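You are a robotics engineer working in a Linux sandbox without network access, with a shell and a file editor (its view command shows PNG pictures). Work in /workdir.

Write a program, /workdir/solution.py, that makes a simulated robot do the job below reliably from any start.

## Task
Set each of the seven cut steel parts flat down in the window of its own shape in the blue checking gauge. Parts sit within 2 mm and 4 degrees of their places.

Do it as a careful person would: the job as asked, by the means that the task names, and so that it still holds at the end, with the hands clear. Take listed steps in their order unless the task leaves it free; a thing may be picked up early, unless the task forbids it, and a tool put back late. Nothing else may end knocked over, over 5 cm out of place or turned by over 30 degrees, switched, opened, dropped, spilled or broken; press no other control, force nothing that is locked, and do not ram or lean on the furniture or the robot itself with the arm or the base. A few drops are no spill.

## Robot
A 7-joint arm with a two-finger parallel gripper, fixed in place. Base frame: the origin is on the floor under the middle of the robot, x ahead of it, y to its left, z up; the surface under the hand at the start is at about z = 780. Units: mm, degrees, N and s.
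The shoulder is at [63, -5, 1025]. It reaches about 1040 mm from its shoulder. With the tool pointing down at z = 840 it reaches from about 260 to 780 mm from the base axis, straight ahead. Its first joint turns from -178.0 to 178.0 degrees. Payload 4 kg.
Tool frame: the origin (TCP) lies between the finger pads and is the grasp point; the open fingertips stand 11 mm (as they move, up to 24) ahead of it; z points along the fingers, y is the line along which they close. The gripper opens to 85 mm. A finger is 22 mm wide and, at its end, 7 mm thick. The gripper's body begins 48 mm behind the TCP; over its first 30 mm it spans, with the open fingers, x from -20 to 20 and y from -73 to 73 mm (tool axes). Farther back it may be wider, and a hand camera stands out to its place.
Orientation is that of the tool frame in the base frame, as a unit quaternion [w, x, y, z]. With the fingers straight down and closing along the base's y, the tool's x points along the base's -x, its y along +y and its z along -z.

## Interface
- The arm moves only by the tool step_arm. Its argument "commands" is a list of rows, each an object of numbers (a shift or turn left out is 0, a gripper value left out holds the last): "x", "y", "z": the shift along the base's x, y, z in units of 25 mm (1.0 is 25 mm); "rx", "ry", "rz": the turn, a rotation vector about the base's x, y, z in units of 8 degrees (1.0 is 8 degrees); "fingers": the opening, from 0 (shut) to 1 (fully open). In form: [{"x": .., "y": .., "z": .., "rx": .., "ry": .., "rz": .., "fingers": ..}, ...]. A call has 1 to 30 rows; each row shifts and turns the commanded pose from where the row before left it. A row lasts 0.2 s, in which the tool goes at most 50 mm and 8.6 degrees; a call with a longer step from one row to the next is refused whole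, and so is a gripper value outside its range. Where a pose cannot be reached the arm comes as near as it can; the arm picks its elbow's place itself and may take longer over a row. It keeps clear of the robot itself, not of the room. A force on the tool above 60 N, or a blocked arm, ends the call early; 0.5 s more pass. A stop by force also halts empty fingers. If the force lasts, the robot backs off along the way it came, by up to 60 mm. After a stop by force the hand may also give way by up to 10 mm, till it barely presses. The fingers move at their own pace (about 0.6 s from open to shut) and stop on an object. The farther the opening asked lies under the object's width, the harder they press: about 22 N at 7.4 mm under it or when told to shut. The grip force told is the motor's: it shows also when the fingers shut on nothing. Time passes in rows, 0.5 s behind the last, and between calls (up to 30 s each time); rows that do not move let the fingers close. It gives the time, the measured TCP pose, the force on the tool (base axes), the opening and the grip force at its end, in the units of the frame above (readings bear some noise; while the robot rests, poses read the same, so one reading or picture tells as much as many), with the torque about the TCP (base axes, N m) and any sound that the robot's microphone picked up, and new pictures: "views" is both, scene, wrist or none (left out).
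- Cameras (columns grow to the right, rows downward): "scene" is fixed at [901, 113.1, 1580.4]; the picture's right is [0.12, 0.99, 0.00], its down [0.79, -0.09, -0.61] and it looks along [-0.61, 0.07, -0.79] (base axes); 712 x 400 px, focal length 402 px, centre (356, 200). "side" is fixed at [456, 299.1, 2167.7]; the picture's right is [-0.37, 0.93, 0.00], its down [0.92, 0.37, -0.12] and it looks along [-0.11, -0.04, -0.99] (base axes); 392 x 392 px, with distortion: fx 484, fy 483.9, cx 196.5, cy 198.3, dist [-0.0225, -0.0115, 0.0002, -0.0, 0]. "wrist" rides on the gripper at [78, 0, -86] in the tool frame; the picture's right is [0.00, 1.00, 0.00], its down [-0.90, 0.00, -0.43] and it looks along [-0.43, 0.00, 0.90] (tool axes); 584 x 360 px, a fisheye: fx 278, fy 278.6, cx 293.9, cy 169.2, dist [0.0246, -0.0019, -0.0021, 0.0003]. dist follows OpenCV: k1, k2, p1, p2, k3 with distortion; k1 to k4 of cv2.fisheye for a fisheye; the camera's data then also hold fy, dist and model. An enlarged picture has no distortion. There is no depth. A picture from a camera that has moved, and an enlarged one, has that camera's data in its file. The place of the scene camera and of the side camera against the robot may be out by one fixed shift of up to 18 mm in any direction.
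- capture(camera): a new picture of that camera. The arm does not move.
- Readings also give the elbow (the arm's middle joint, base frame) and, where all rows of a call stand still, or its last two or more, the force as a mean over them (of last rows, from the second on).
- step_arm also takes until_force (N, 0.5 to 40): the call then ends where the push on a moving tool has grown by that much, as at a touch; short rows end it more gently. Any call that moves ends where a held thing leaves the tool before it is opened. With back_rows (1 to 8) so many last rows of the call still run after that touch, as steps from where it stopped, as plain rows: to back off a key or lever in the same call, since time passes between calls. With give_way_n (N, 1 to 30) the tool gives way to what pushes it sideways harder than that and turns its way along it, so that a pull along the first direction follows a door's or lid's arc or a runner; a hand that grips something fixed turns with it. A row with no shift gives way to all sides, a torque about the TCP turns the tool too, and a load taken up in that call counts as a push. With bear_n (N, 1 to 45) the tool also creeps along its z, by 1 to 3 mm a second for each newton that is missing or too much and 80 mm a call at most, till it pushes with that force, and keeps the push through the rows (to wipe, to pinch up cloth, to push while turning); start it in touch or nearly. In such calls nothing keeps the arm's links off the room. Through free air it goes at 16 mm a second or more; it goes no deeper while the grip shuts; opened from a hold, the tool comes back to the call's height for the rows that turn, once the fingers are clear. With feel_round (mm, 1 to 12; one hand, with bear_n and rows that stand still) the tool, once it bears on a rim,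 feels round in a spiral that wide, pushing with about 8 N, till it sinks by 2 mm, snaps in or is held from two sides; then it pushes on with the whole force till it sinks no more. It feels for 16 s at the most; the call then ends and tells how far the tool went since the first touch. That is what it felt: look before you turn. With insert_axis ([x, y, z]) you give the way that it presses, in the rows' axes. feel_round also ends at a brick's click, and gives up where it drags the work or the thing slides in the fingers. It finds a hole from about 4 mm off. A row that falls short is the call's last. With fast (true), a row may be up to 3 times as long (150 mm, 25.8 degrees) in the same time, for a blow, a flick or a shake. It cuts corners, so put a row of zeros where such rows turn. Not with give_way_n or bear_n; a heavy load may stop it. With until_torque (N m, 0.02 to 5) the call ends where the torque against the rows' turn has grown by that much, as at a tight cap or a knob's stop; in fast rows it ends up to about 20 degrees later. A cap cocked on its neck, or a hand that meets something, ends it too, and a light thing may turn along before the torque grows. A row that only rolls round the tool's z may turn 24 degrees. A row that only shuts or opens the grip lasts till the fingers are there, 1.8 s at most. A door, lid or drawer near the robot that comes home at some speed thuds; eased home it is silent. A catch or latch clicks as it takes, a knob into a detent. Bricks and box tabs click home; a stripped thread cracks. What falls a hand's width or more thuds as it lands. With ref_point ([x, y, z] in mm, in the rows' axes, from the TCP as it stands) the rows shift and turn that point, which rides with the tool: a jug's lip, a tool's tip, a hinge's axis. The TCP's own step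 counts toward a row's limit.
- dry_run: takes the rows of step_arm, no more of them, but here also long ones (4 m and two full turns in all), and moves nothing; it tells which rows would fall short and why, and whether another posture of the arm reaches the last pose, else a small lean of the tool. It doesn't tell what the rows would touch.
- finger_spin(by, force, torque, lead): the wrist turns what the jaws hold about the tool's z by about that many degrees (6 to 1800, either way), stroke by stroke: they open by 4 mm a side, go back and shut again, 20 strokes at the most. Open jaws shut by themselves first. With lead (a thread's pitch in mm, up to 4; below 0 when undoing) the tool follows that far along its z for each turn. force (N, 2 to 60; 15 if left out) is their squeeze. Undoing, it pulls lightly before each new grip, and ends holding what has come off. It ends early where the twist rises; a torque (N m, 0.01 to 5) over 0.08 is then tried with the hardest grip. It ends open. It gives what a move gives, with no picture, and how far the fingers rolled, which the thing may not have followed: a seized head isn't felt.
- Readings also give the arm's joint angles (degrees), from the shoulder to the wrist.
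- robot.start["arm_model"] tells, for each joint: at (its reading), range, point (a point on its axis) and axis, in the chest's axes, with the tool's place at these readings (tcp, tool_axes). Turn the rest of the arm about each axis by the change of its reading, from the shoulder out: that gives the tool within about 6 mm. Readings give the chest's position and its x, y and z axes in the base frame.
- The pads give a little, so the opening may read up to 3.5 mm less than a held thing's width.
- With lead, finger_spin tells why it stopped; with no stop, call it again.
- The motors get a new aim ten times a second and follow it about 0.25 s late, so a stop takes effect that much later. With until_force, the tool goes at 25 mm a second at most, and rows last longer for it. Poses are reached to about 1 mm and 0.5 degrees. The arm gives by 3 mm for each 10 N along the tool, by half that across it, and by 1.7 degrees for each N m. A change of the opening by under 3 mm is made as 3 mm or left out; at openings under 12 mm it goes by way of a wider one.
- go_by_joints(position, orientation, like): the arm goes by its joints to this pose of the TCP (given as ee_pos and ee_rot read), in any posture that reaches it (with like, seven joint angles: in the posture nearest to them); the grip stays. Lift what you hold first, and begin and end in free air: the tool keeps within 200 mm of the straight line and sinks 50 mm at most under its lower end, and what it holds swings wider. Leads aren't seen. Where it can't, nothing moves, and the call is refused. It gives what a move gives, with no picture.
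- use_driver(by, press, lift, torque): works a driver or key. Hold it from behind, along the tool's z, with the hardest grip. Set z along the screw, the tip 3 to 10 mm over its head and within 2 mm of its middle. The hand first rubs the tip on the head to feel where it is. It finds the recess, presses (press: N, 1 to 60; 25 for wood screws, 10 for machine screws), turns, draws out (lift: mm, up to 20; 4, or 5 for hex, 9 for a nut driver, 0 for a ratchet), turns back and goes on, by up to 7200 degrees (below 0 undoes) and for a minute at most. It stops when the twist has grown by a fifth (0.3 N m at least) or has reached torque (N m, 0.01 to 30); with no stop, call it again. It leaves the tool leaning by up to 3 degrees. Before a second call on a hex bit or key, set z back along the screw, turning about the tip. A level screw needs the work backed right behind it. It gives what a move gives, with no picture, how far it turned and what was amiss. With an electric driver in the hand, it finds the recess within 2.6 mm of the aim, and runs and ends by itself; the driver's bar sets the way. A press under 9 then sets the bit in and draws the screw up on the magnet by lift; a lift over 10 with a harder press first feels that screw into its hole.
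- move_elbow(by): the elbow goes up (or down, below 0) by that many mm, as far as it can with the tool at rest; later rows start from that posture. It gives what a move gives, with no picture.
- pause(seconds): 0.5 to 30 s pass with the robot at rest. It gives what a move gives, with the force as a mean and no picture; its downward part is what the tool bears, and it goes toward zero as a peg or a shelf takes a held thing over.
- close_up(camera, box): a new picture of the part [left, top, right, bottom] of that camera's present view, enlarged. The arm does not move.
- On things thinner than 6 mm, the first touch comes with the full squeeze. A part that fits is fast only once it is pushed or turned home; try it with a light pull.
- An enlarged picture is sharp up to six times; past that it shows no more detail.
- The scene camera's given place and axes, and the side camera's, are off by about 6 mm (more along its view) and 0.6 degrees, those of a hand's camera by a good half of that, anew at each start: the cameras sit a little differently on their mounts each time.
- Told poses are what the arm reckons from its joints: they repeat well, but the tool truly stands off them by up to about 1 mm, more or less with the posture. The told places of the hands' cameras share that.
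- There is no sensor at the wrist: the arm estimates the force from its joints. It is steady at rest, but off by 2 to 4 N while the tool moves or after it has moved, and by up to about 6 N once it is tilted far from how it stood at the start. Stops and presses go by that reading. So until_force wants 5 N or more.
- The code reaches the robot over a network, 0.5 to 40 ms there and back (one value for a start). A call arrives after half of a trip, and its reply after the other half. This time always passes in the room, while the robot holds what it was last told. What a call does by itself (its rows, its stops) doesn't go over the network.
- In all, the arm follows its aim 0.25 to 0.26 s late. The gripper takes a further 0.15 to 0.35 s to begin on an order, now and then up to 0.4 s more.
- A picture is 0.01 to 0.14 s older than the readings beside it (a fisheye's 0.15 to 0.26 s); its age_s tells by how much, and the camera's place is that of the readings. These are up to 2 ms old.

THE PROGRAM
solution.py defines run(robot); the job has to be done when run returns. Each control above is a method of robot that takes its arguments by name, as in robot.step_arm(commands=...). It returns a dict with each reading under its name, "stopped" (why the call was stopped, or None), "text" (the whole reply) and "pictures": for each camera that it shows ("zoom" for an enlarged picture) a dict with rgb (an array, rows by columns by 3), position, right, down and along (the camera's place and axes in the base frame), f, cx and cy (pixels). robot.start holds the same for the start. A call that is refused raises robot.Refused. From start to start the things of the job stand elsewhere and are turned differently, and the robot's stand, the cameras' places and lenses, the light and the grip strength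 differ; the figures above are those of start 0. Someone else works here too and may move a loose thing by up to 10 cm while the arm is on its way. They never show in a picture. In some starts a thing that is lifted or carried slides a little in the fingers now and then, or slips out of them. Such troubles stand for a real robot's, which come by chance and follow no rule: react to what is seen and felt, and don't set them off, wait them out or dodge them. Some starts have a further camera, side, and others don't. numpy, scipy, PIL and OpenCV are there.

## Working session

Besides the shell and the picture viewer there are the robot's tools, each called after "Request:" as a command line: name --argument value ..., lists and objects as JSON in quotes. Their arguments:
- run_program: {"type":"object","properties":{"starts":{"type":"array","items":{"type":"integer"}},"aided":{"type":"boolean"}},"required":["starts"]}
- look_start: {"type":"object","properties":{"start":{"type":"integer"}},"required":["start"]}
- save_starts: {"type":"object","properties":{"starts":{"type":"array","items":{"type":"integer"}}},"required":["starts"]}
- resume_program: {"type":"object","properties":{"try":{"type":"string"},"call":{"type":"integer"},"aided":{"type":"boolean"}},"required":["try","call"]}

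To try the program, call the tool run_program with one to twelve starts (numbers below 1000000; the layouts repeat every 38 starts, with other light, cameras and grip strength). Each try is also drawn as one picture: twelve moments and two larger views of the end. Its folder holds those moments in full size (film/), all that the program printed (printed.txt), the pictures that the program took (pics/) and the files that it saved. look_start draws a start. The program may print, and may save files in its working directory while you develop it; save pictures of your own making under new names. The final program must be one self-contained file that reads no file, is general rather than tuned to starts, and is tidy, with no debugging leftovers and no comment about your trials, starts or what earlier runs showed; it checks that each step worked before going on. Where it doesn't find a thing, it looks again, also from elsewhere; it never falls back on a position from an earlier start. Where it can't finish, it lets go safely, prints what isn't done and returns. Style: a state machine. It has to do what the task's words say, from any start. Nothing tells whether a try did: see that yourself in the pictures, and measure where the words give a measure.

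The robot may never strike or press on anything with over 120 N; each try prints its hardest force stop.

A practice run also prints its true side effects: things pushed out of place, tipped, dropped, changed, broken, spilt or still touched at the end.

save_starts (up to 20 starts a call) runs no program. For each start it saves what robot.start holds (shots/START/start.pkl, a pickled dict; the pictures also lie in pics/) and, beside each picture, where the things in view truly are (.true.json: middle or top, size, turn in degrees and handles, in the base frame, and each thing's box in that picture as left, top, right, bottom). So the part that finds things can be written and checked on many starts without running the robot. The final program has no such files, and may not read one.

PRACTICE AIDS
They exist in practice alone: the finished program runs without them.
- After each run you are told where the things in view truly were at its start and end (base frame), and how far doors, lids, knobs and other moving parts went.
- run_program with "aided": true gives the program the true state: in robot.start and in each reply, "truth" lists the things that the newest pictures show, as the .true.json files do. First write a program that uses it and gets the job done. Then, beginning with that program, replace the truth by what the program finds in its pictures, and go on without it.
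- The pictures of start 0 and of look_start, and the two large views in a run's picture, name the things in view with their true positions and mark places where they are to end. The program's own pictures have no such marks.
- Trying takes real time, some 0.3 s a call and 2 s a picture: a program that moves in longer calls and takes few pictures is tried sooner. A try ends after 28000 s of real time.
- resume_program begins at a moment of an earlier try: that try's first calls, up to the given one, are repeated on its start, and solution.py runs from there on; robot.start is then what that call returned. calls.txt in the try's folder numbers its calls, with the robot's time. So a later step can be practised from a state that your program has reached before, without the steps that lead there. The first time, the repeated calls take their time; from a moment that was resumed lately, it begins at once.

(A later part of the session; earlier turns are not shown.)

```bash
cd /workdir && cat src/f_job.py; cat build.sh dev.py
```

```text
# ---------------------------------------------------------------- the job

MOST_TRIES = 10          # for one part
CARRY_SPEED = 100.0
HOVER = WINDOW_DEPTH + PIN_HEIGHT + 4.0   # a part is lined up this far above its seat
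GAUGE_VIEWS = ((-80, 15), (-30, -15), (30, 15), (80, -15))   # twist and slant


def leaning_planes(pose, tilts):
    """Planes through a pose's origin that lean all round by the tilts."""
    return [pose @ turn(tilt * np.cos(a), tilt * np.sin(a))
            for tilt in tilts for a in np.linspace(0, 2 * np.pi, 1 + tilt // 4, endpoint=False)]


class Job:
    """The state machine. Each state is a method that returns the next state."""

    def __init__(self, robot):
        self.robot = robot
        self.arm = Arm(robot)
        self.eye = Eye(robot, self.arm)
        self.bench = Bench()
        self.tries = collections.Counter()
        self.failures = collections.defaultdict(list)   # name: grasps that did not work
        self.confirmed = set() # parts seen in their windows since the hand last took hold of one
        self.free_spots = []   # poses in which parts have lain flat, away from the gauge
        self.name = None       # the part in work
        self.last_seen = None  # where that part was before it was missed
        self.grasp = None
        self.target = None     # where the part is being taken
        self.held = None       # its pose in the tool's frame, while it is held

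    def run(self):
        state = self.find_gauge
        while state:
            try:
                state = state()
            except self.robot.Refused as refusal:
                print(f"A call was refused: {refusal}")
                state = self.finish if self.exhausted("refusals", 4) else self.recover

    def exhausted(self, what, limit):
        """Count one more try at something; tells whether that is more than the limit."""
        self.tries[what] += 1
        return self.tries[what] > limit

    # ------------------------------------------------------------ the gauge

    def find_gauge(self):
        """Bring the wrist camera over the blue plate."""
        if self.exhausted("gauge", 4):
            return self.finish
        z = BENCH_Z + GAUGE_HEIGHT
        picture = self.robot.capture(camera="scene")["pictures"]["scene"]
        patch = blue_plate(View(picture, told_camera(picture), white_balance(picture)), z)
        guesses = [patch[0][:3, 3]] if patch and patch[1] < 1.3 * GAUGE_SIZE[0] else []
        guesses += [apply(turn(z=angle), np.array([500.0, 0.0, z])) for angle in (0, 35, 70, -35)]
        for point in guesses:
            for _ in range(3):
                view = self.eye.look(point, 330, 300, slant=0.0)
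                patch = blue_plate(view, z) if view else None
                if not patch:
                    break
                if np.allclose(patch[1:], GAUGE_SIZE, rtol=0.08):
                    return self.measure_gauge(patch[0], view)
                point = patch[0][:3, 3]
        return self.find_gauge

    def measure_gauge(self, gauge, first_view):
        """View the plate from several sides, to learn its pose and the camera's place on the hand."""
        views = [first_view] + [self.eye.look(gauge[:3, 3], 320, 300, *way) for way in GAUGE_VIEWS]
        views, sightings = [view for view in views if view], []
        for view in list(views):
            fit = fit_outline(gauge, [view], PLATE_EDGE, blue_edge, (5, 5, 5, 30, 30, 30),
                              (16, 14, 10, 6, 3, 2, 2))
            if fit.good(0.75, 0.6):
                sightings.append((view.tool, inverse(view.camera) @ fit.pose))
            else:
                views.remove(view)
        if len(views) < 3:
            return self.find_gauge
        mount, gauge, misfit = calibrate(self.eye.mount, gauge, sightings)
        if misfit > 3.0:
            return self.find_gauge
        self.eye.mount, self.arm.free_z = mount, gauge[2, 3] - GAUGE_HEIGHT + 100.0
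        for view, (_, seen) in zip(views, sightings):
            view.camera = gauge @ inverse(seen)
        self.bench.set_gauge(gauge)
        self.find_windows(views)
        return self.choose

    def find_windows(self, views):
        """Tell the windows apart by their shapes."""
        gauge, windows = self.bench.gauge, self.bench.windows
        for view in views:
            names = [name for name in SHAPES if name not in windows]
            edges = EdgeMap(view, gauge, GAUGE_SIZE[0] / 2) if names else None
            for name in names:
                shape = SHAPES[name]
                fit = max((fit_outline(pose, views, shape.window_edge, blue_edge,
                                       (0.01, 0.01, 10, 5, 5, 0.01), (5, 4, 3, 2.5, 2.5))
                           for _, pose in edges.matches(shape.window_edge, shape.face_inside)),
                          key=lambda fit: fit.support)
                if fit.good(0.8, 0.9):
                    windows[name] = inverse(gauge) @ fit.pose

    def gauge_in(self, view):
        """The gauge's pose as this view shows it, free of the arm's errors; None if it is not there."""
        bench = self.bench
        edges = [PLATE_EDGE] + [(apply(pose, SHAPES[name].window_edge[0]),
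                                 SHAPES[name].window_edge[1] @ pose[:3, :3].T)
                                for name, pose in bench.windows.items() if name not in bench.seated]
        blockers = [SHAPES[name].box(pose) for name, pose in bench.parts.items()]
        fit = fit_outline(bench.gauge, [view], tuple(map(np.vstack, zip(*edges))), blue_edge,
                          (0.1, 0.1, 0.4, 1.0, 1.0, 0.5), (3.5, 3, 2.5, 2), blockers)
        if fit.visible < 0.03:
            return bench.gauge
        return fit.pose if fit.support > 0.7 else None

    # ------------------------------------------------------------ finding parts

    def choose(self):
        """Go on with the part in work, else take the one that is easiest to grasp."""
        bench = self.bench
        left = [name for name in SHAPES if name not in bench.seated and self.tries[name] < MOST_TRIES]
        if not left:
            return self.check_all
        ready = [name for name in left if name in bench.windows]
        if not ready:
            return self.find_gauge
        if self.name not in ready:
            plans = {name: bench.plan(name, bench.seats(name), self.failures[name])
                     for name in ready if name in bench.parts}
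            costs = {name: plan[0] if plan else 1000.0 for name, plan in plans.items()}
            self.name, self.last_seen = min(ready, key=lambda name: costs.get(name, 500.0)), None
        self.tries[self.name] += 1
        return self.inspect if self.name in bench.parts else self.search

    def note_parts(self, view, point, radius, thorough):
        """Update the poses of the loose parts round a point; tells whether the part in work is there.

        A thorough look also finds that part where it leans on something or lies on top of it.
        """
        bench, found = self.bench, set()
        level = shift(*point[:2], bench.z + BOARD_HEIGHT + THICKNESS)
        maps = [EdgeMap(view, level, radius)]
        for name in [name for name in SHAPES if name not in bench.seated]:
            fit = None
            if name in bench.parts:
                fit = fit_part(name, bench.parts[name], view, (5, 5, 5, 4, 4, 4))
            if not (fit and fit.good(0.8, 0.6) and bench.plausible(name, fit.pose, view)):
                fit = find_part(name, view, maps, bench.plausible)
            if not fit and thorough and name == self.name:
                planes = [plane for height in (0, 14, 28)
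                          for plane in leaning_planes(shift(z=height) @ level, (0, 18, 36, 54))]
                fit = find_part(name, view, (EdgeMap(view, plane, radius) for plane in planes),
                                bench.plausible)
            if fit:
                bench.parts[name] = fit.pose
                found.add(name)
        return self.name in found

    def search(self):
        """Look for the part in work: where it was last, then beside the gauge and over the bench."""
        bench = self.bench
        spots = sorted(itertools.product((290, -290, 150, -150, 430, -430, 0), (0, -110, 110)),
                       key=lambda spot: np.hypot(abs(spot[0]) - 290, spot[1]))
        points = apply(bench.gauge, at_height(spots))
        again = self.exhausted(("search", self.name), 1)
        if self.last_seen is not None:
            points = [self.last_seen] + sorted(points, key=lambda p: np.linalg.norm(p - self.last_seen))
        else:
            known = np.array([pose[:3, 3] for pose in self.free_spots] + [(0.0, 0.0, 0.0)])
            points = sorted(points, key=lambda p: np.linalg.norm(known - p, axis=1).min() < 140)
        for point in points:
            view = self.eye.look(point, 280, 220, twist=60.0 * again, slant=0.0)
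            if view and self.note_parts(view, point, 150, again or self.last_seen is not None):
                return self.inspect
        self.tries[self.name] += MOST_TRIES // 2
        self.name = None
        return self.choose

    def inspect(self):
        """Look closely at the part and at its neighbours."""
        bench, name = self.bench, self.name
        point = bench.parts[name][:3, 3]
        for twist in (0, 70):
            view = self.eye.look(point, 170, 110, twist)
            if view and self.note_parts(view, point, 100, thorough=True):
                return self.plan
        del bench.parts[name]
        self.last_seen = point
        return self.choose

    # ------------------------------------------------------------ picking up

    def plan(self):
        """Choose a grasp that suits the window too, or else one that suits a free spot."""
        bench, name = self.bench, self.name
        plan = (bench.plan(name, bench.seats(name), self.failures[name])
                or bench.plan(name, self.resting_places(), self.failures[name]))
        if not plan:
            print(f"There is no room to grasp the {name}.")
            return self.give_up if self.exhausted(("drag", name), 3) else self.drag
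        _, self.grasp, self.target = plan
        return self.approach

    def drag(self):
        """Put the fingertips on a hemmed-in part and draw it toward free space."""
        arm, bench, name = self.arm, self.bench, self.name
        level = shift(*bench.parts[name][:3, 3]) @ turn(z=yaw_of(bench.parts[name]))
        grasp = min((Grasp(SHAPES[name].grips[0], flip, 0, 8.0, -8.0) for flip in (0, 180)),
                    key=lambda grasp: abs(twist_of(level @ grasp.tool)))
        self.confirmed.clear()
        if arm.travel(raised(level @ grasp.tool, arm.free_z), grasp.opening):
            if not arm.move([level @ grasp.tool], speed=20.0, guarded=True):
                arm.drag(bench.way_out(name))
        return self.recover

    def resting_places(self):
        """Poses in which the part in work could be put down, clear of the others."""
        others = [pose for name, pose in self.bench.parts.items() if name != self.name]
        spots = [spot for spot in self.free_spots
                 if all(distance(spot, other) > 80.0 for other in others)]
        spots.sort(key=lambda spot: distance(spot, self.arm.pose))
        return [spot @ turn(z=yaw) for spot in spots[:4] for yaw in range(0, 360, 60)]

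    def approach(self):
        """Stand over the part with open fingers and make sure that it is still there."""
        arm, bench, name, grasp = self.arm, self.bench, self.name, self.grasp
        pose = bench.parts[name]
        over = pose @ shift(z=32.0) @ grasp.tool
        if not (arm.travel(raised(over, arm.free_z), grasp.opening)
                and arm.move([over], speed=25.0, guarded=True, rest=3)):
            self.failures[name].append(grasp.key)
            return self.recover
        fit = fit_part(name, pose, self.eye.snap(pose[:3, 3], 55), (6, 6, 4, 4, 4, 4), WIDE_REACHES)
        if not fit.good(0.7, 0.4) or distance(fit.pose, pose) > 8.0:
            self.failures[name].append(grasp.key)
            return self.choose
        if self.note_if_seated(fit.pose):
            return self.choose
        if bench.hand_cost(name, fit.pose @ grasp.tool, grasp.width, grasp.opening) < np.inf:
            return self.grip
        return self.give_up if self.exhausted(name, MOST_TRIES) else self.plan

    def grip(self):
        arm, name, grasp = self.arm, self.name, self.grasp
        pose = self.bench.parts[name]
        self.confirmed.clear()
        way = [pose @ shift(z=GRIP_DEPTH + 8.0) @ grasp.tool, pose @ grasp.tool]
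        if arm.move(way, speed=25.0, guarded=True, rest=1):
            arm.set_fingers(0.0)
            if abs(arm.opening - grasp.width) < 4.0:
                self.held = inverse(arm.pose) @ pose
                self.held[1, 3] = inverse(grasp.tool)[1, 3]
                return self.lift
            arm.set_fingers(grasp.opening)
        print(f"The fingers did not get a hold on the {name}.")
        self.failures[name].append(grasp.key)
        return self.recover

    def lift(self):
        bench, name = self.bench, self.name
        pose = bench.parts[name]
        if tilt_of(pose) < 3.0 and bench.gauge_clearance(pose[None, :3, 3])[0] > 50.0:
            self.free_spots.append(shift(*pose[:3, 3]))
        lowest = apply(pose, SHAPES[name].corners)[:, 2].min()
        self.arm.rise(max(bench.carry_z(name) - lowest, 12.0), speed=60.0)
        if not self.holding():
            return self.dropped
        return self.carry if self.measure_held() else self.put_aside

    def holding(self):
        """Whether the part is still between the fingers; if so, its pose is brought up to date."""
        self.bench.parts[self.name] = self.arm.pose @ self.held
        return self.arm.opening > self.grasp.width - 6.0 and "left" not in (self.arm.stopped or "")

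    def measure_held(self):
        """See how the part lies in the fingers, for it may slide; tells whether it was made out."""
        name = self.name
        view = self.eye.snap((self.arm.pose @ self.held)[:3, 3], 52)
        pose = view.tool @ self.held
        fit = fit_part(name, pose, view, (4, 4, 3, 3, 3, 3))
        pads = view.tool @ shift(z=fingertip(self.grasp.width) - SHALLOW_DEPTH)
        for tip, along, down in itertools.product((0, 12, -12, 24, -24), (0, 6, -6), (0, 5)):
            if fit.good(0.88, 0.4):
                break
            slid = pads @ shift(x=along, z=down) @ turn(y=tip) @ inverse(pads) @ pose
            other = fit_part(name, slid, view, (8, 8, 4, 5, 5, 5), WIDE_REACHES)
            if other.good(fit.support + 0.03, 0.4):
                fit = other
        if fit.good(0.7, 0.4):
            self.held = inverse(view.tool) @ fit.pose
            self.bench.parts[name] = fit.pose
        return fit.good(0.7, 0.4)

    # ------------------------------------------------------------ setting down

    def tool_for(self, pose):
        """The tool's pose that brings the held part to a pose."""
        symmetric = [pose @ symmetry @ inverse(self.held) for symmetry in SHAPES[self.name].symmetries]
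        return min(symmetric, key=lambda tool: angle_between(tool, pose @ self.grasp.tool))

    def carry_over(self, target):
        """Take the held part, level and clear of all others, to over a pose."""
        arm, z = self.arm, self.bench.carry_z(self.name)
        lowest = apply(arm.pose @ self.held, SHAPES[self.name].corners)[:, 2].min()
        way = [shift(z=max(0.0, z - lowest - 2.0)) @ arm.aim, self.tool_for(raised(target, z + THICKNESS))]
        return arm.move(way, CARRY_SPEED, rest=3)

    def carry(self):
        if not self.bench.is_seated(self.name, self.target):
            return self.put_aside
        arrived = self.carry_over(self.target)
        if not self.holding():
            return self.dropped
        return self.line_up if arrived else self.put_aside

    def line_up(self):
        """Bring the part level and just over its window, as the camera sees the two."""
        arm, bench, name = self.arm, self.bench, self.name
        gauge = self.gauge_in(self.eye.snap(self.target[:3, 3], 130))
        if gauge is None:
            print("The gauge is not where it was.")
            bench.stale = True
            return self.put_aside
        self.target = bench.nearest_seat(name, self.target, gauge)
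        for step in range(5):
            if not self.measure_held():
                break
            beside, height = bench.seat_error(name, shift(z=-HOVER) @ bench.parts[name], gauge)
            if height < 2.0 and beside < 0.6 + 0.2 * step:
                return self.insert
            hover = self.tool_for(shift(z=HOVER) @ self.target)
            if reach_margin(hover) < 0:
                break
            arm.move([raised(hover, arm.aim[2, 3]), hover], speed=25.0, guarded=True, rest=3)
            if not self.holding():
                return self.dropped
            if arm.stopped:
                break
        return self.put_aside

    def insert(self):
        """Lower the part until it bears; if that is on the rim, feel for the window."""
        arm, bench, name = self.arm, self.bench, self.name
        for feeling in (False, True):
            if feeling:
                arm.feel_round(3)
            else:
                arm.move([shift(z=-HOVER - 6.0) @ arm.aim], speed=10.0, guarded=True, rest=0)
            if not self.holding():
                return self.dropped
            if self.measure_held():
                underside = apply(bench.parts[name], at_height(SHAPES[name].outline, -THICKNESS))
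                if underside[:, 2].max() < bench.gauge[2, 3] - 2.0:
                    return self.release
        print(f"The {name} has not gone into its window.")
        arm.rise(self.target[2, 3] + HOVER - bench.parts[name][2, 3], speed=40.0)
        if not self.holding():
            return self.dropped
        return self.put_aside if self.exhausted(("insert", name, self.tries[name]), 1) else self.line_up

    def let_go(self):
        self.arm.set_fingers(self.grasp.release)
        self.held = None
        self.arm.move([shift(z=45.0) @ self.arm.aim], speed=60.0, rest=3)

    def release(self):
        """Let go, and see that the part sits in its window."""
        self.let_go()
        pose = self.bench.parts[self.name]
        fit = fit_part(self.name, pose, self.eye.snap(pose[:3, 3], 55), (3, 3, 3, 3, 3, 3))
        if fit.good(0.7, 0.4):
            self.note_if_seated(fit.pose)
        return self.choose

    def note_if_seated(self, pose):
        """Take note of a close look at the part in work; tells whether it sits in its window."""
        bench, name = self.bench, self.name
        bench.parts[name] = pose
        if bench.is_seated(name, pose):
            print(f"The {name} is in its window.")
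            bench.seated.add(name)
            self.confirmed.add(name)
        return name in bench.seated

    # ------------------------------------------------------------ when things go wrong

    def dropped(self):
        print(f"The {self.name} has slipped from the fingers.")
        pose = self.bench.parts[self.name]
        self.bench.parts[self.name] = shift(*pose[:2, 3], self.bench.z + THICKNESS) @ turn(z=yaw_of(pose))
        self.held = None
        return self.recover

    def put_aside(self):
        """Put the held part down on a free spot, to be grasped anew."""
        self.set_down()
        return self.find_gauge if self.bench.stale else self.choose

    def set_down(self):
        arm, bench, name = self.arm, self.bench, self.name
        print(f"Putting the {name} down.")
        self.failures[name].append(self.grasp.key)
        costs = [(bench.hand_cost(name, self.tool_for(place), self.grasp.width, self.grasp.release)
                  + distance(place, arm.pose) / 100.0, k, place)
                 for k, place in enumerate(self.resting_places())]
        if costs and min(costs)[0] < np.inf:
            self.carry_over(min(costs)[2])
        if self.holding():
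            fall = bench.parts[name][2, 3] - THICKNESS - bench.z
            arm.move([shift(z=-fall - 6.0) @ arm.aim], speed=15.0, guarded=True, rest=0)
            self.holding()
        self.let_go()

    def give_up(self):
        """Leave the part in work where it is, and go on with the others."""
        self.tries[self.name] = MOST_TRIES
        return self.choose

    def recover(self):
        """Free the hand and take it up, then go on."""
        if self.held is not None:
            return self.put_aside
        self.arm.move([raised(self.arm.aim, self.arm.free_z)], speed=100.0)
        return self.choose if self.bench.gauge is not None else self.find_gauge

    # ------------------------------------------------------------ the end

    def check_all(self):
        """Look over the gauge once more; a part that may have stirred is taken in hand again."""
        bench = self.bench
        for x in (-70.0, 70.0):
            doubtful = bench.seated - self.confirmed
            point = apply(bench.gauge, np.array([x, 0.0, 0.0]))
            view = self.eye.look(point, 220, 140, slant=-25.0) if doubtful else None
            for name in doubtful if view else []:
                fit = fit_part(name, bench.parts[name], view, (0.1, 0.1, 3, 3, 3, 0.1))
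                if fit.good(0.75, 0.6) and bench.seat_error(name, fit.pose)[0] < 2.2:
                    self.confirmed.add(name)
        if bench.seated <= self.confirmed:
            return self.finish
        bench.seated &= self.confirmed
        return self.choose

    def finish(self):
        try:
            if self.held is not None:
                self.set_down()
            self.arm.move([raised(self.arm.aim, self.arm.free_z + 50.0)])
        except self.robot.Refused as refusal:
            print(f"A call was refused: {refusal}")
        left = [name for name in SHAPES if name not in self.bench.seated]
        print(f"Not in the gauge: {', '.join(left)}." if left else "All seven parts are in the gauge.")


def run(robot):
    Job(robot).run()
#!/bin/bash
cd /workdir
python3 - "$1" "$2" <<'PY'
import glob,sys
t="\n\n\n".join(open(f).read().strip("\n") for f in sorted(glob.glob('src/*.py')))+"\n"
open('vis.py','w').write(t)
open('devsol.py','w').write(t+open('dev.py').read().replace('@FAULT@',sys.argv[2]))
open('solution.py','w').write(t if sys.argv[1]=='final' else t+open('dev.py').read().replace('@FAULT@',sys.argv[2]))
PY
python3 -c "import ast;ast.parse(open('/workdir/solution.py').read())"; wc -l vis.py


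# ======== development wrapper (never part of the final program) ========
import pickle as _pickle, time as _time, traceback as _tb, copy as _copy
import builtins as _b
_T=[]
def _tp(*a): _T.append(' '.join(map(str,a)))
def print(*a): _tp(*a); _b.print(*a)
class _Rec:
    def __init__(s, robot):
        s._r=robot; s.start=robot.start; s.Refused=robot.Refused; s.log=[]
    def __getattr__(s,k):
        f=getattr(s._r,k)
        def g(**kw):
            try: r=f(**kw)
            except s.Refused as e:
                s.log.append((k,kw,str(e))); raise
            s.log.append((k,kw,r))
            if k!='close_up' and k!='capture':
                _tp('   #%d %s n=%s t=%.0f pos %s j %s w %.1f F %s %s'%(len(s.log),k,len(kw.get('commands',[])),r.get('clock',0),r['ee_pos'],[round(j) for j in r['joint angles']],r['width'],r['wrist_force'],r.get('stopped') or ''))
                for l in r['text'].split('\n'):
                    if 'out of reach' in l or 'sound' in l or 'heard' in l: _tp('      !!',l[:200])
            else: _tp('   #%d %s'%(len(s.log),k))
            return r
        return g
def _fmt(p): return '(%.1f %.1f %.1f yaw %.1f tilt %.1f)'%(*p[:3,3],yaw_of(p),tilt_of(p))
def _trace():
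    g=globals()
    def wrapfn(name,show):
        f=g[name]
        def h(*a,**k):
            r=f(*a,**k); show(r,*a,**k); return r
        g[name]=h
    depth=[0]
    fp=g['find_part']
    def fp2(name,*a,**k):
        depth[0]+=1; t=_time.process_time(); r=fp(name,*a,**k); depth[0]-=1
        if r: _tp('      found',name,_fmt(r.pose),'sup %.2f vis %.2f'%(r.support,r.visible),'%.1fs'%(_time.process_time()-t))
        return r
    g['find_part']=fp2
    wrapfn('fit_part',lambda r,n,*a,**k: depth[0] or r.visible==0 or _tp('      fit',n,_fmt(r.pose),'sup %.2f vis %.2f'%(r.support,r.visible)))
    wrapfn('fit_outline',lambda r,p,v,e,f,*a,**k: f is blue_edge and _tp('      blue',_fmt(r.pose),'sup %.2f vis %.2f'%(r.support,r.visible)))
    wrapfn('calibrate',lambda r,m,*a: _tp('      calib',(inverse(m)@r[0])[:3,3].round(2),rotation_vector(inverse(m)@r[0]).round(2),_fmt(r[1]),'misfit %.2f'%r[2]))
    for n in 'find_gauge measure_gauge choose search inspect plan approach grip lift carry line_up insert release dropped drag give_up put_aside recover check_all finish'.split():
        def mk(n,f):
            def h(s,*a):
                _tp('==',n,s.name or '', ('grip %s lean %.0f open %.0f'%(s.grasp.key,tilt_of(s.grasp.tool),s.grasp.opening)) if n=='approach' else ''); return f(s,*a)
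            return h
        if hasattr(Job,n): setattr(Job,n,mk(n,getattr(Job,n)))
_FAULT='@FAULT@'
def _inject(rec):
    import random
    rnd=random.Random(int(sum(rec.start['ee_pos'])*10)+int(np.asarray(rec.start['pictures']['wrist']['rgb']).sum())); left=[5]
    if 'drop' in _FAULT:
        oc=Job.carry_over
        def carry_over(s,target):
            if left[0]<=0 or rnd.random()>0.6 or not s.bench.is_seated(s.name,target): return oc(s,target)
            left[0]-=1; real=rec.step_arm; r=s.arm.robot
            class P:
                Refused=rec.Refused
                def step_arm(_,commands,**k):
                    mv=[i for i,c in enumerate(commands) if abs(c.get('x',0))+abs(c.get('y',0))>1e-3] or [0]
                    i=mv[min(len(mv)-1,int(len(mv)*rnd.uniform(0.05,0.9)))]
                    c=[dict(x) for x in commands[:i+4]]; c[i]['fingers']=min(1,(s.arm.opening+12)/85)
                    _tp('   INJECT drop'); real(commands=c); out=dict(real(commands=[{'fingers':0},{},{}])); out['stopped']='the held thing left the tool'; return out
            s.arm.robot=P()
            try: return oc(s,target)
            finally: s.arm.robot=r
        Job.carry_over=carry_over
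    if 'misc' in _FAULT:
        op=Job.plan; done=set()
        def plan(s):
            k=len(s.bench.seated)
            if k in done: return op(s)
            done.add(k); b=s.bench
            if k==0:
                _tp('   INJECT aside'); r=op(s); s.target=shift(*b.parts[s.name][:3,3])@turn(z=yaw_of(b.parts[s.name])+20); return r
            if k in(1,4):
                _tp('   INJECT part belief'); a=rnd.uniform(0,6.3); d=rnd.uniform(30,100); b.parts[s.name]=shift(d*np.cos(a),d*np.sin(a))@b.parts[s.name]
            if k==1 and rnd.random()<0.7:
                b.parts[s.name]=shift(-d*np.cos(a),-d*np.sin(a))@b.parts[s.name]; _tp('   INJECT drag'); return s.drag
            if k==2:
                _tp('   INJECT gauge belief'); a=rnd.uniform(0,6.3); d=rnd.uniform(5,40); b.set_gauge(shift(d*np.cos(a),d*np.sin(a))@b.gauge)
            if k in(3,5,6):
                _tp('   INJECT other grip'); g=SHAPES[s.name].grips; keep=rnd.choice(g[1:]); s.failures[s.name]+=[(x,f) for x in g if x!=keep for f in(0,180)]*6
                if k==5:
                    _tp('   INJECT shallow'); old=STYLES[:]; STYLES[:]=[x for x in old if x[1]==SHALLOW_DEPTH]; r=op(s); STYLES[:]=old; return r
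            return op(s)
        Job.plan=plan
_run=run
def run(robot):
    rec=_Rec(robot); _inject(rec); _trace(); t=_time.process_time()
    try: _run(rec)
    except Exception: print(_tb.format_exc()); raise
    finally:
        _tp('cpu %.0f s, calls %d'%(_time.process_time()-t,len(rec.log)))
        if getattr(robot,'replay',None) is not True:
            _pickle.dump((rec.start,rec.log),open('rec.pkl','wb')); open('trace.txt','w').write('\n'.join(_T)+'\n')
        else: _b.print('\n'.join(_T))
```

```bash
cd /workdir && ls runs | tail -8; grep -n -v '^   #' runs/014_start74/trace.txt | sed -n 1,260p | cut -c1-150
```

```text
013_start67
013_start68
014_start69
014_start70
014_start71
014_start73
014_start74
014_start75
1:== find_gauge  
5:== measure_gauge  
14:      blue (441.4 256.7 802.3 yaw 135.3 tilt 0.4) sup 1.00 vis 0.98
15:      blue (440.3 258.7 802.1 yaw 135.3 tilt 0.4) sup 1.00 vis 1.00
16:      blue (441.5 258.2 802.5 yaw 135.1 tilt 0.5) sup 1.00 vis 0.97
17:      blue (441.1 255.9 801.5 yaw 135.3 tilt 0.3) sup 1.00 vis 0.96
18:      blue (443.8 257.1 802.2 yaw 135.3 tilt 0.4) sup 1.00 vis 0.95
19:      calib [-2.4  -1.75  2.91] [0.09 0.33 0.4 ] (442.4 258.0 799.1 yaw 134.9 tilt 0.0) misfit 0.37
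20:      blue (400.5 364.5 799.1 yaw 135.0 tilt 0.0) sup 1.00 vis 1.00
21:      blue (548.1 215.1 799.1 yaw 134.9 tilt 0.0) sup 0.76 vis 1.00
22:      blue (441.4 161.2 799.1 yaw -136.3 tilt 0.0) sup 0.04 vis 1.00
23:      blue (455.3 310.3 799.1 yaw -45.1 tilt 0.0) sup 1.00 vis 1.00
24:      blue (312.0 295.2 799.1 yaw -50.1 tilt 0.0) sup 0.00 vis 1.00
25:      blue (498.7 322.6 799.1 yaw -0.1 tilt 0.0) sup 0.00 vis 1.00
26:      blue (411.3 226.9 799.1 yaw 44.9 tilt 0.0) sup 1.00 vis 1.00
27:      blue (489.2 165.8 799.1 yaw 25.0 tilt 0.0) sup 0.59 vis 1.00
28:      blue (407.3 387.9 799.1 yaw -141.5 tilt 0.0) sup 0.05 vis 1.00
29:      blue (479.1 158.9 799.1 yaw -155.1 tilt 0.0) sup 1.00 vis 1.00
30:      blue (404.2 217.0 799.1 yaw -135.1 tilt 0.0) sup 0.57 vis 1.00
31:      blue (440.4 353.4 799.1 yaw -45.1 tilt 0.0) sup 0.00 vis 1.00
32:      blue (343.5 294.9 799.1 yaw 14.8 tilt 0.0) sup 1.00 vis 1.00
33:      blue (343.5 294.9 799.1 yaw -165.2 tilt 0.0) sup 1.00 vis 1.00
34:      blue (551.0 222.2 799.1 yaw 150.6 tilt 0.0) sup 0.19 vis 1.00
35:      blue (500.5 262.2 799.1 yaw -60.1 tilt 0.0) sup 1.00 vis 1.00
36:      blue (314.1 269.8 799.1 yaw -135.1 tilt 0.0) sup 0.00 vis 1.00
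37:      blue (512.4 234.6 799.1 yaw -45.1 tilt 0.0) sup 0.00 vis 1.00
38:      blue (549.2 216.2 799.1 yaw -45.1 tilt 0.0) sup 1.00 vis 1.00
39:      blue (583.4 224.9 799.1 yaw 129.9 tilt 0.0) sup 0.00 vis 1.00
40:      blue (556.9 251.5 799.1 yaw 134.9 tilt 0.0) sup 0.00 vis 1.00
41:== choose  
42:== search lug 
45:      found gusset (171.2 449.3 802.9 yaw 41.0 tilt 4.0) sup 0.90 vis 1.00 0.1s
46:      found tee (342.0 472.6 805.4 yaw 46.3 tilt 0.7) sup 0.96 vis 1.00 0.1s
47:      found link (228.5 380.5 806.8 yaw 121.0 tilt 3.8) sup 0.94 vis 1.00 0.1s
48:      found fork (264.0 536.0 801.7 yaw -179.9 tilt 3.7) sup 0.98 vis 1.00 0.1s
51:      found lug (537.6 53.5 807.0 yaw -2.0 tilt 1.3) sup 0.97 vis 1.00 0.1s
52:      found angle (644.0 144.9 805.8 yaw -38.7 tilt 4.7) sup 0.98 vis 1.00 0.1s
53:      found flange (690.6 86.2 803.7 yaw 132.1 tilt 3.8) sup 0.96 vis 1.00 0.1s
54:== inspect lug 
58:      fit lug (537.2 53.5 805.5 yaw -1.6 tilt 0.3) sup 0.98 vis 1.00
59:== plan lug 
60:   INJECT aside
61:== approach lug grip ((0, -4, 0, 46), 180) lean 0 open 60
65:      fit lug (536.8 53.5 805.3 yaw -1.5 tilt 0.2) sup 0.99 vis 1.00
66:== grip lug 
69:== lift lug 
72:      fit lug (537.0 53.2 847.5 yaw -1.5 tilt 0.1) sup 0.95 vis 1.00
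73:== carry lug 
74:== put_aside lug 
75:Putting the lug down.
80:== choose lug 
81:== inspect lug 
84:      fit lug (537.2 52.6 805.1 yaw 119.6 tilt 0.2) sup 0.99 vis 1.00
85:== plan lug 
86:== approach lug grip ((0, -4, 0, 46), 180) lean 0 open 60
90:      fit lug (536.9 52.6 805.4 yaw 119.5 tilt 0.0) sup 0.99 vis 1.00
91:== grip lug 
94:== lift lug 
97:      fit lug (537.2 53.3 846.4 yaw 119.7 tilt 0.0) sup 0.98 vis 1.00
98:== carry lug 
100:== line_up lug 
102:      blue (442.1 257.9 799.2 yaw 134.9 tilt 0.0) sup 0.99 vis 0.29
104:      fit lug (400.8 363.4 846.6 yaw 135.1 tilt 0.1) sup 0.94 vis 1.00
107:      fit lug (400.4 363.9 827.7 yaw 135.0 tilt 0.1) sup 0.97 vis 1.00
108:== insert lug 
111:      fit lug (400.6 364.3 813.3 yaw 135.1 tilt 0.0) sup 0.96 vis 1.00
112:== release lug 
116:      fit lug (400.9 364.6 812.8 yaw 135.1 tilt 0.2) sup 0.99 vis 1.00
117:The lug is in its window.
118:== choose lug 
119:== inspect flange 
122:      fit angle (643.5 145.2 804.2 yaw -38.8 tilt 0.7) sup 0.99 vis 1.00
123:      fit flange (690.3 86.1 805.1 yaw 131.4 tilt 0.9) sup 0.96 vis 1.00
124:== plan flange 
125:   INJECT part belief
126:   INJECT drag
127:== drag flange 
131:== recover flange 
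133:== choose flange 
134:== inspect flange 
137:      fit angle (643.8 145.0 804.1 yaw -38.8 tilt 0.8) sup 0.99 vis 1.00
138:      fit flange (690.0 86.9 797.3 yaw 127.7 tilt 16.3) sup 0.23 vis 1.00
139:      found flange (707.7 86.5 805.3 yaw -48.7 tilt 2.0) sup 0.96 vis 1.00 0.1s
140:== plan flange 
141:== approach flange grip ((0, 0, 0, 42), 0) lean 0 open 56
145:      fit flange (707.7 86.8 805.5 yaw -48.6 tilt 0.1) sup 0.98 vis 1.00
146:== grip flange 
149:== lift flange 
152:      fit flange (707.4 86.6 847.1 yaw -48.5 tilt 0.2) sup 0.98 vis 1.00
153:== carry flange 
155:== line_up flange 
157:      blue (442.2 257.9 799.0 yaw 134.9 tilt 0.1) sup 1.00 vis 0.26
159:      fit flange (344.2 294.9 847.0 yaw 14.8 tilt 0.3) sup 0.95 vis 1.00
162:      fit flange (344.1 294.6 827.9 yaw 14.7 tilt 0.3) sup 0.97 vis 1.00
165:      fit flange (344.1 294.6 827.9 yaw 14.7 tilt 0.3) sup 0.96 vis 1.00
166:== insert flange 
169:      fit flange (343.6 294.9 813.4 yaw 14.7 tilt 0.1) sup 0.95 vis 1.00
170:== release flange 
174:      fit flange (343.5 295.0 813.3 yaw 14.7 tilt 0.1) sup 1.00 vis 1.00
175:The flange is in its window.
176:== choose flange 
177:== inspect angle 
180:      fit angle (644.2 144.9 805.3 yaw -38.0 tilt 2.8) sup 0.98 vis 1.00
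181:== plan angle 
182:   INJECT gauge belief
183:== approach angle grip ((-12, 2, 0, 22), 0) lean 0 open 36
187:      fit angle (644.0 145.3 805.3 yaw -38.6 tilt 0.1) sup 0.98 vis 0.82
188:== grip angle 
191:== lift angle 
194:      fit angle (643.9 144.9 847.2 yaw -38.6 tilt 0.2) sup 0.95 vis 0.73
195:== carry angle 
197:== line_up angle 
199:      blue (442.2 257.9 798.7 yaw 134.9 tilt 0.1) sup 1.00 vis 0.45
201:      fit angle (417.6 229.5 847.2 yaw 45.2 tilt 0.2) sup 0.97 vis 0.73
204:      fit angle (410.9 227.1 827.5 yaw 45.1 tilt 0.1) sup 0.94 vis 0.73
205:== insert angle 
208:      fit angle (410.8 227.4 813.1 yaw 45.1 tilt 0.0) sup 0.93 vis 0.73
209:== release angle 
213:      fit angle (410.9 227.1 813.1 yaw 45.1 tilt 0.2) sup 1.00 vis 0.79
214:== choose angle 
215:== inspect angle 
218:      fit angle (411.5 227.6 814.2 yaw 44.7 tilt 2.2) sup 0.96 vis 1.00
219:== plan angle 
220:== approach angle grip ((-12, 2, 0, 22), 180) lean 0 open 36
224:      fit angle (411.4 227.1 813.8 yaw 45.2 tilt 0.7) sup 0.98 vis 1.00
225:== grip angle 
228:== lift angle 
231:      fit angle (411.2 226.7 847.3 yaw 45.2 tilt 0.3) sup 0.96 vis 1.00
232:== carry angle 
234:== line_up angle 
236:      blue (442.5 257.8 799.1 yaw 134.9 tilt 0.1) sup 1.00 vis 0.58
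238:      fit angle (417.3 229.3 847.5 yaw 44.7 tilt 0.4) sup 0.95 vis 1.00
241:      fit angle (411.3 227.0 827.2 yaw 44.6 tilt 0.3) sup 0.90 vis 1.00
242:== insert angle 
245:      fit angle (411.4 226.6 813.2 yaw 44.6 tilt 0.2) sup 0.90 vis 1.00
246:== release angle 
250:      fit angle (411.6 226.9 813.2 yaw 44.6 tilt 0.4) sup 0.95 vis 1.00
251:== choose angle 
252:== inspect angle 
255:      fit angle (411.5 227.4 814.9 yaw 44.3 tilt 0.5) sup 0.97 vis 1.00
256:== plan angle 
257:== approach angle grip ((-12, 2, 0, 22), 180) lean 0 open 36
261:      fit angle (412.2 226.7 814.3 yaw 44.7 tilt 1.0) sup 1.00 vis 1.00
262:== grip angle 
265:== lift angle 
268:      fit angle (411.8 226.1 847.6 yaw 44.7 tilt 0.5) sup 0.90 vis 1.00
269:== carry angle 
271:== line_up angle 
273:      blue (442.5 258.0 799.1 yaw 134.9 tilt 0.1) sup 1.00 vis 0.57
275:      fit angle (417.3 229.7 847.4 yaw 45.2 tilt 0.2) sup 0.95 vis 1.00
278:      fit angle (411.0 227.4 827.6 yaw 45.1 tilt 0.4) sup 0.92 vis 1.00
281:      fit angle (411.1 227.4 827.6 yaw 45.1 tilt 0.4) sup 0.90 vis 1.00
282:== insert angle 
285:      fit angle (411.3 227.0 813.1 yaw 45.1 tilt 0.2) sup 0.94 vis 1.00
286:== release angle 
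290:      fit angle (411.3 226.9 813.2 yaw 45.0 tilt 0.2) sup 0.95 vis 1.00
291:== choose angle 
292:== inspect angle 
295:      fit angle (411.3 227.6 815.0 yaw 44.6 tilt 0.5) sup 0.97 vis 1.00
296:== plan angle 
297:== approach angle grip ((-12, 2, 0, 22), 180) lean 0 open 36
301:      fit angle (411.6 226.8 814.0 yaw 45.1 tilt 0.8) sup 1.00 vis 1.00
302:== grip angle 
305:== lift angle 
308:      fit angle (411.9 226.4 847.9 yaw 45.2 tilt 0.6) sup 0.93 vis 1.00
309:== carry angle 
311:== line_up angle 
313:      blue (442.4 257.8 799.2 yaw 134.9 tilt 0.1) sup 1.00 vis 0.59
315:      fit angle (417.3 229.4 846.9 yaw 45.1 tilt 0.3) sup 0.91 vis 1.00
318:      fit angle (411.3 227.1 827.5 yaw 45.1 tilt 0.1) sup 0.87 vis 1.00
319:      fit angle (411.2 227.1 827.5 yaw 45.1 tilt 0.1) sup 0.87 vis 1.00
320:      fit angle (411.2 227.1 827.5 yaw 45.1 tilt 0.1) sup 0.87 vis 1.00
321:      fit angle (415.7 222.6 828.5 yaw 43.6 tilt 10.2) sup 0.66 vis 1.00
322:      fit angle (415.6 222.7 828.2 yaw 43.6 tilt 10.3) sup 0.67 vis 1.00
323:      fit angle (411.2 227.1 827.5 yaw 45.1 tilt 0.1) sup 0.87 vis 1.00
324:      fit angle (411.2 227.1 827.5 yaw 45.1 tilt 0.1) sup 0.87 vis 1.00
325:      fit angle (411.3 227.1 827.5 yaw 45.1 tilt 0.1) sup 0.88 vis 1.00
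326:      fit angle (411.2 227.1 827.5 yaw 45.1 tilt 0.1) sup 0.87 vis 1.00
327:      fit angle (411.3 227.1 827.5 yaw 45.1 tilt 0.1) sup 0.87 vis 1.00
328:      fit angle (414.3 223.9 822.8 yaw 45.7 tilt 19.1) sup 0.58 vis 1.00
329:      fit angle (409.8 228.6 826.9 yaw 45.2 tilt 2.6) sup 0.59 vis 1.00
330:      fit angle (411.2 227.1 827.5 yaw 45.1 tilt 0.1) sup 0.87 vis 1.00
331:      fit angle (411.2 227.1 827.5 yaw 45.1 tilt 0.1) sup 0.87 vis 1.00
332:      fit angle (411.2 227.1 827.5 yaw 45.1 tilt 0.2) sup 0.87 vis 1.00
333:      fit angle (415.6 222.6 828.2 yaw 43.6 tilt 10.3) sup 0.67 vis 1.00
334:      fit angle (415.6 222.7 828.1 yaw 43.6 tilt 10.4) sup 0.66 vis 1.00
335:      fit angle (410.6 227.8 829.9 yaw 43.1 tilt 11.3) sup 0.64 vis 1.00
336:      fit angle (411.2 227.1 827.4 yaw 45.1 tilt 0.2) sup 0.87 vis 1.00
337:      fit angle (411.3 227.1 827.5 yaw 45.1 tilt 0.1) sup 0.87 vis 1.00
338:      fit angle (411.1 226.9 821.2 yaw 45.9 tilt 23.5) sup 0.43 vis 1.00
339:      fit angle (411.3 226.7 821.6 yaw 45.9 tilt 23.6) sup 0.46 vis 1.00
340:      fit angle (411.3 227.1 827.5 yaw 45.1 tilt 0.1) sup 0.88 vis 1.00
341:      fit angle (412.1 228.4 837.9 yaw 47.5 tilt 28.0) sup 0.39 vis 0.88
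342:      fit angle (412.5 228.3 838.3 yaw 47.6 tilt 28.2) sup 0.46 vis 0.88
343:      fit angle (410.6 227.8 829.9 yaw 43.1 tilt 11.4) sup 0.64 vis 1.00
344:      fit angle (415.5 222.7 828.0 yaw 43.6 tilt 10.4) sup 0.68 vis 1.00
345:      fit angle (415.6 222.7 828.0 yaw 43.6 tilt 10.4) sup 0.66 vis 1.00
346:      fit angle (415.6 222.7 828.0 yaw 43.6 tilt 10.4) sup 0.66 vis 1.00
347:      fit angle (410.6 227.8 829.9 yaw 43.1 tilt 11.4) sup 0.64 vis 1.00
348:      fit angle (410.6 227.8 829.9 yaw 43.1 tilt 11.4) sup 0.63 vis 1.00
349:== insert angle 
352:      fit angle (410.9 227.2 813.5 yaw 45.0 tilt 0.2) sup 0.93 vis 1.00
353:== release angle 
357:      fit angle (411.2 227.3 813.3 yaw 45.0 tilt 0.2) sup 0.97 vis 1.00
358:== choose angle 
359:== inspect angle 
362:      fit angle (411.2 228.0 814.8 yaw 44.6 tilt 0.5) sup 0.96 vis 1.00
363:== plan angle 
364:== approach angle grip ((-12, 2, 0, 22), 180) lean 0 open 36
368:      fit angle (411.6 227.3 814.1 yaw 45.1 tilt 0.9) sup 1.00 vis 1.00
369:== grip angle 
372:== lift angle 
375:      fit angle (412.1 226.8 848.0 yaw 45.2 tilt 0.6) sup 0.91 vis 1.00
376:== carry angle 
378:== line_up angle 
380:      blue (442.5 257.9 798.9 yaw 134.9 tilt 0.1) sup 1.00 vis 0.56
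382:      fit angle (416.5 229.4 846.6 yaw 44.6 tilt 0.2) sup 0.94 vis 1.00
385:      fit angle (411.4 227.0 827.5 yaw 44.6 tilt 0.5) sup 0.89 vis 1.00
386:== insert angle 
389:      fit angle (411.4 227.3 813.3 yaw 44.6 tilt 0.2) sup 0.91 vis 1.00
390:== release angle 
394:      fit angle (411.6 227.4 813.2 yaw 44.6 tilt 0.1) sup 0.96 vis 1.00
395:== choose angle 
396:== inspect angle 
399:      fit angle (411.6 228.1 815.0 yaw 44.3 tilt 0.8) sup 0.94 vis 1.00
400:== plan angle 
401:== approach angle grip ((-12, 2, 0, 22), 180) lean 0 open 36
405:      fit angle (412.0 227.0 814.3 yaw 44.7 tilt 1.1) sup 1.00 vis 1.00
406:== grip angle 
409:== lift angle 
412:      fit angle (411.2 227.1 848.0 yaw 45.2 tilt 0.5) sup 0.93 vis 1.00
413:== carry angle 
415:== line_up angle 
417:      blue (442.5 258.0 799.1 yaw 134.9 tilt 0.1) sup 1.00 vis 0.59
419:      fit angle (416.7 230.2 846.5 yaw 45.1 tilt 0.3) sup 0.90 vis 1.00
422:      fit angle (411.4 226.8 828.4 yaw 45.1 tilt 0.4) sup 0.88 vis 1.00
423:== insert angle 
426:      fit angle (411.7 226.8 813.4 yaw 45.0 tilt 0.2) sup 0.91 vis 1.00
427:== release angle 
431:      fit angle (411.8 227.0 813.2 yaw 45.0 tilt 0.1) sup 0.95 vis 1.00
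432:== choose angle 
433:== inspect angle 
436:      fit angle (411.8 227.7 815.0 yaw 44.9 tilt 1.0) sup 0.96 vis 1.00
437:== plan angle 
438:== approach angle grip ((-12, 2, 0, 22), 180) lean 0 open 36
442:      fit angle (412.2 226.5 814.2 yaw 45.1 tilt 1.1) sup 0.99 vis 1.00
443:== grip angle 
446:== lift angle 
449:      fit angle (411.5 227.3 847.9 yaw 45.0 tilt 0.5) sup 0.94 vis 1.00
450:== carry angle 
452:== line_up angle 
454:      blue (442.4 257.9 799.2 yaw 134.9 tilt 0.1) sup 1.00 vis 0.57
456:      fit angle (417.0 229.8 846.9 yaw 45.0 tilt 0.2) sup 0.93 vis 1.00
459:      fit angle (411.3 226.8 828.2 yaw 45.0 tilt 0.4) sup 0.92 vis 1.00
460:== insert angle 
463:      fit angle (411.0 226.7 813.3 yaw 45.0 tilt 0.2) sup 0.93 vis 1.00
464:== release angle 
468:      fit angle (411.2 226.9 813.3 yaw 45.0 tilt 0.2) sup 0.96 vis 1.00
469:== choose angle 
470:== inspect angle 
```

```bash
cd /workdir && for s in 69 70 71 73 75; do echo "#### $s"; grep -v '^   #\|^      \(fit\|blue\|found\)' runs/014_start$s/trace.txt | grep -v '== \(choose\|grip\|lift\|carry\|line_up\|insert\|release\|plan\|inspect\)' | cut -c1-130; done
```

```text
#### 69
== find_gauge  
== measure_gauge  
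      calib [ 0.73 -0.78  5.5 ] [0.09 0.02 0.08] (442.0 399.6 799.5 yaw 135.0 tilt 0.0) misfit 0.27
== search lug 
   INJECT aside
== approach lug grip ((0, -4, 0, 46), 180) lean 0 open 60
== put_aside lug 
Putting the lug down.
== approach lug grip ((0, -4, 0, 46), 180) lean 0 open 60
The lug is in its window.
   INJECT part belief
   INJECT drag
== drag link 
== recover link 
== approach link grip ((0, 7, 0, 24), 0) lean 0 open 38
The link is in its window.
   INJECT gauge belief
== approach gusset grip ((-8.5, -8.5, 45, 41), 0) lean 0 open 55
The gauge is not where it was.
== put_aside gusset 
Putting the gusset down.
== find_gauge gusset 
== measure_gauge gusset 
      calib [ 0.13 -0.41  0.09] [-0.   -0.02 -0.04] (442.1 399.8 799.4 yaw 135.1 tilt 0.0) misfit 0.30
== approach gusset grip ((-8.5, -8.5, 45, 41), 0) lean 0 open 55
The gusset is in its window.
   INJECT other grip
== approach angle grip ((0, -21, 0, 46), 0) lean 0 open 60
The angle is in its window.
   INJECT part belief
== approach tee grip ((0, -4, 0, 22), 0) lean 0 open 36
== approach tee grip ((0, -4, 0, 22), 180) lean 0 open 36
The tee is in its window.
   INJECT other grip
   INJECT shallow
== approach fork grip ((0, 16, 0, 46), 0) lean 6 open 60
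== put_aside fork 
Putting the fork down.
== approach fork grip ((0, 16, 0, 46), 0) lean 12 open 60
The fork is in its window.
   INJECT other grip
== approach flange grip ((0, 0, 26, 45.6), 0) lean 25 open 60
The flange is in its window.
== check_all flange 
== finish flange 
All seven parts are in the gauge.
cpu 13 s, calls 220
#### 70
== find_gauge  
== measure_gauge  
      calib [-0.01  0.18  9.6 ] [ 0.02  0.02 -0.31] (336.1 363.8 799.7 yaw 134.9 tilt 0.0) misfit 0.48
== search lug 
   INJECT aside
== approach lug grip ((0, -4, 0, 46), 180) lean 0 open 60
== put_aside lug 
Putting the lug down.
== approach lug grip ((0, -4, 0, 46), 180) lean 0 open 60
== dropped lug 
The lug has slipped from the fingers.
== recover lug 
== approach lug grip ((0, -4, 0, 46), 180) lean 0 open 60
The lug is in its window.
   INJECT part belief
   INJECT drag
== drag fork 
== recover fork 
== approach fork grip ((0, 1, 0, 46), 0) lean 0 open 60
The fork is in its window.
   INJECT gauge belief
== approach flange grip ((0, 0, 0, 42), 180) lean 0 open 56
The gauge is not where it was.
== put_aside flange 
Putting the flange down.
== find_gauge flange 
== measure_gauge flange 
      calib [-0.04 -0.05  0.28] [ 0.01 -0.01  0.04] (336.1 364.0 799.5 yaw 134.8 tilt 0.0) misfit 0.22
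== approach flange grip ((0, 0, 0, 42), 180) lean 0 open 56
The flange is in its window.
   INJECT other grip
== approach angle grip ((0, -21, 0, 46), 0) lean 0 open 60
The angle is in its window.
   INJECT part belief
== approach tee grip ((0, -4, 0, 22), 180) lean 0 open 36
== approach tee grip ((0, -4, 0, 22), 0) lean 0 open 36
The tee is in its window.
   INJECT other grip
   INJECT shallow
== approach link grip ((0, -20, 11, 35.3), 180) lean 0 open 49
The link is in its window.
== search gusset 
   INJECT other grip
== approach gusset grip ((-16, 0, 90, 60), 0) lean 0 open 74
== approach gusset grip ((-16, 0, 90, 60), 0) lean 0 open 74
The gusset is in its window.
== check_all gusset 
== finish gusset 
All seven parts are in the gauge.
cpu 33 s, calls 232
#### 71
== find_gauge  
== measure_gauge  
      calib [ 0.63 -0.   -5.63] [ 0.07 -0.28  0.25] (441.9 399.5 799.0 yaw 135.0 tilt 0.0) misfit 0.28
== search lug 
   INJECT aside
== approach lug grip ((0, -4, 0, 46), 180) lean 0 open 60
== put_aside lug 
Putting the lug down.
== approach lug grip ((0, -4, 0, 46), 180) lean 0 open 60
The lug is in its window.
   INJECT part belief
   INJECT drag
== drag fork 
== recover fork 
== approach fork grip ((0, 1, 0, 46), 0) lean 0 open 60
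The fork is in its window.
   INJECT gauge belief
== approach tee grip ((0, -4, 0, 22), 0) lean 0 open 36
The gauge is not where it was.
== put_aside tee 
Putting the tee down.
== find_gauge tee 
== measure_gauge tee 
      calib [ 0.   -0.06 -0.42] [ 0.01 -0.01  0.02] (441.9 399.6 799.5 yaw 134.9 tilt 0.0) misfit 0.24
== approach tee grip ((0, -4, 0, 22), 180) lean 0 open 36
The tee is in its window.
   INJECT other grip
== approach gusset grip ((0, -16, 0, 60), 0) lean 0 open 74
The gusset is in its window.
   INJECT part belief
== approach link grip ((0, 7, 0, 24), 0) lean 0 open 38
== approach link grip ((0, 7, 0, 24), 180) lean 0 open 38
The link is in its window.
   INJECT other grip
   INJECT shallow
== approach angle grip ((0, -21, 0, 46), 180) lean 0 open 60
The angle is in its window.
   INJECT other grip
== approach flange grip ((0, 0, 26, 45.6), 180) lean 25 open 60
The flange is in its window.
== check_all flange 
== finish flange 
All seven parts are in the gauge.
cpu 12 s, calls 210
#### 73
== find_gauge  
== measure_gauge  
      calib [3.2  1.21 1.23] [ 0.23 -0.31 -0.13] (407.0 364.4 799.0 yaw 134.9 tilt 0.0) misfit 0.28
== search lug 
   INJECT aside
== approach lug grip ((0, -4, 0, 46), 180) lean 0 open 60
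== put_aside lug 
Putting the lug down.
== approach lug grip ((0, -4, 0, 46), 180) lean 0 open 60
The lug is in its window.
   INJECT part belief
   INJECT drag
== drag link 
== recover link 
== approach link grip ((0, 7, 0, 24), 0) lean 0 open 38
The link is in its window.
   INJECT gauge belief
== approach tee grip ((0, -4, 0, 22), 180) lean 6 open 36
The gauge is not where it was.
== put_aside tee 
Putting the tee down.
== find_gauge tee 
== measure_gauge tee 
      calib [ 0.11  0.04 -0.15] [ 0.    0.01 -0.09] (407.1 364.2 799.1 yaw 135.0 tilt 0.0) misfit 0.26
== approach tee grip ((0, 0, 90, 64), 0) lean 0 open 78
The tee is in its window.
   INJECT other grip
== approach flange grip ((0, 0, 26, 45.6), 0) lean 0 open 60
The flange is in its window.
   INJECT part belief
== approach angle grip ((-12, 2, 0, 22), 180) lean 0 open 36
== approach angle grip ((-12, 2, 0, 22), 0) lean 0 open 36
The angle is in its window.
   INJECT other grip
   INJECT shallow
== approach gusset grip ((0, -16, 0, 60), 0) lean 0 open 74
The gusset is in its window.
   INJECT other grip
== approach fork grip ((0, 0, 90, 64), 180) lean 0 open 78
The fork is in its window.
== check_all fork 
== finish fork 
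All seven parts are in the gauge.
cpu 12 s, calls 205
#### 75
== find_gauge  
== measure_gauge  
      calib [-3.11  0.31  0.9 ] [ 0.17 -0.06 -0.3 ] (406.4 365.0 798.1 yaw 134.9 tilt 0.0) misfit 0.35
== search lug 
   INJECT aside
== approach lug grip ((0, -4, 0, 46), 180) lean 0 open 60
== put_aside lug 
Putting the lug down.
== approach lug grip ((0, -4, 0, 46), 180) lean 0 open 60
== dropped lug 
The lug has slipped from the fingers.
== recover lug 
== approach lug grip ((0, -4, 0, 46), 180) lean 0 open 60
The lug is in its window.
   INJECT part belief
   INJECT drag
== drag fork 
== recover fork 
== approach fork grip ((0, 1, 0, 46), 0) lean 0 open 60
The fork is in its window.
   INJECT gauge belief
== approach gusset grip ((-8.5, -8.5, 45, 41), 0) lean 0 open 55
The gauge is not where it was.
== put_aside gusset 
Putting the gusset down.
== find_gauge gusset 
== measure_gauge gusset 
      calib [-0.12  0.11 -0.44] [ 0.   -0.01 -0.06] (406.4 364.9 798.4 yaw 135.0 tilt 0.0) misfit 0.38
== approach gusset grip ((-8.5, -8.5, 45, 41), 0) lean 0 open 55
== dropped gusset 
The gusset has slipped from the fingers.
== recover gusset 
== approach gusset grip ((-8.5, -8.5, 45, 41), 0) lean 0 open 55
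The gusset is in its window.
   INJECT other grip
== approach tee grip ((0, 0, 90, 64), 0) lean 0 open 78
The tee is in its window.
   INJECT part belief
== approach link grip ((0, 7, 0, 24), 0) lean 0 open 38
== approach link grip ((0, 7, 0, 24), 180) lean 0 open 38
The link is in its window.
   INJECT other grip
   INJECT shallow
== approach flange grip ((0, 0, 90, 76), 180) lean 0 open 85
The flange is in its window.
   INJECT other grip
== approach angle grip ((-10, 0, 90, 68), 180) lean 0 open 82
The angle is in its window.
== check_all angle 
== finish angle 
All seven parts are in the gauge.
cpu 23 s, calls 231
```

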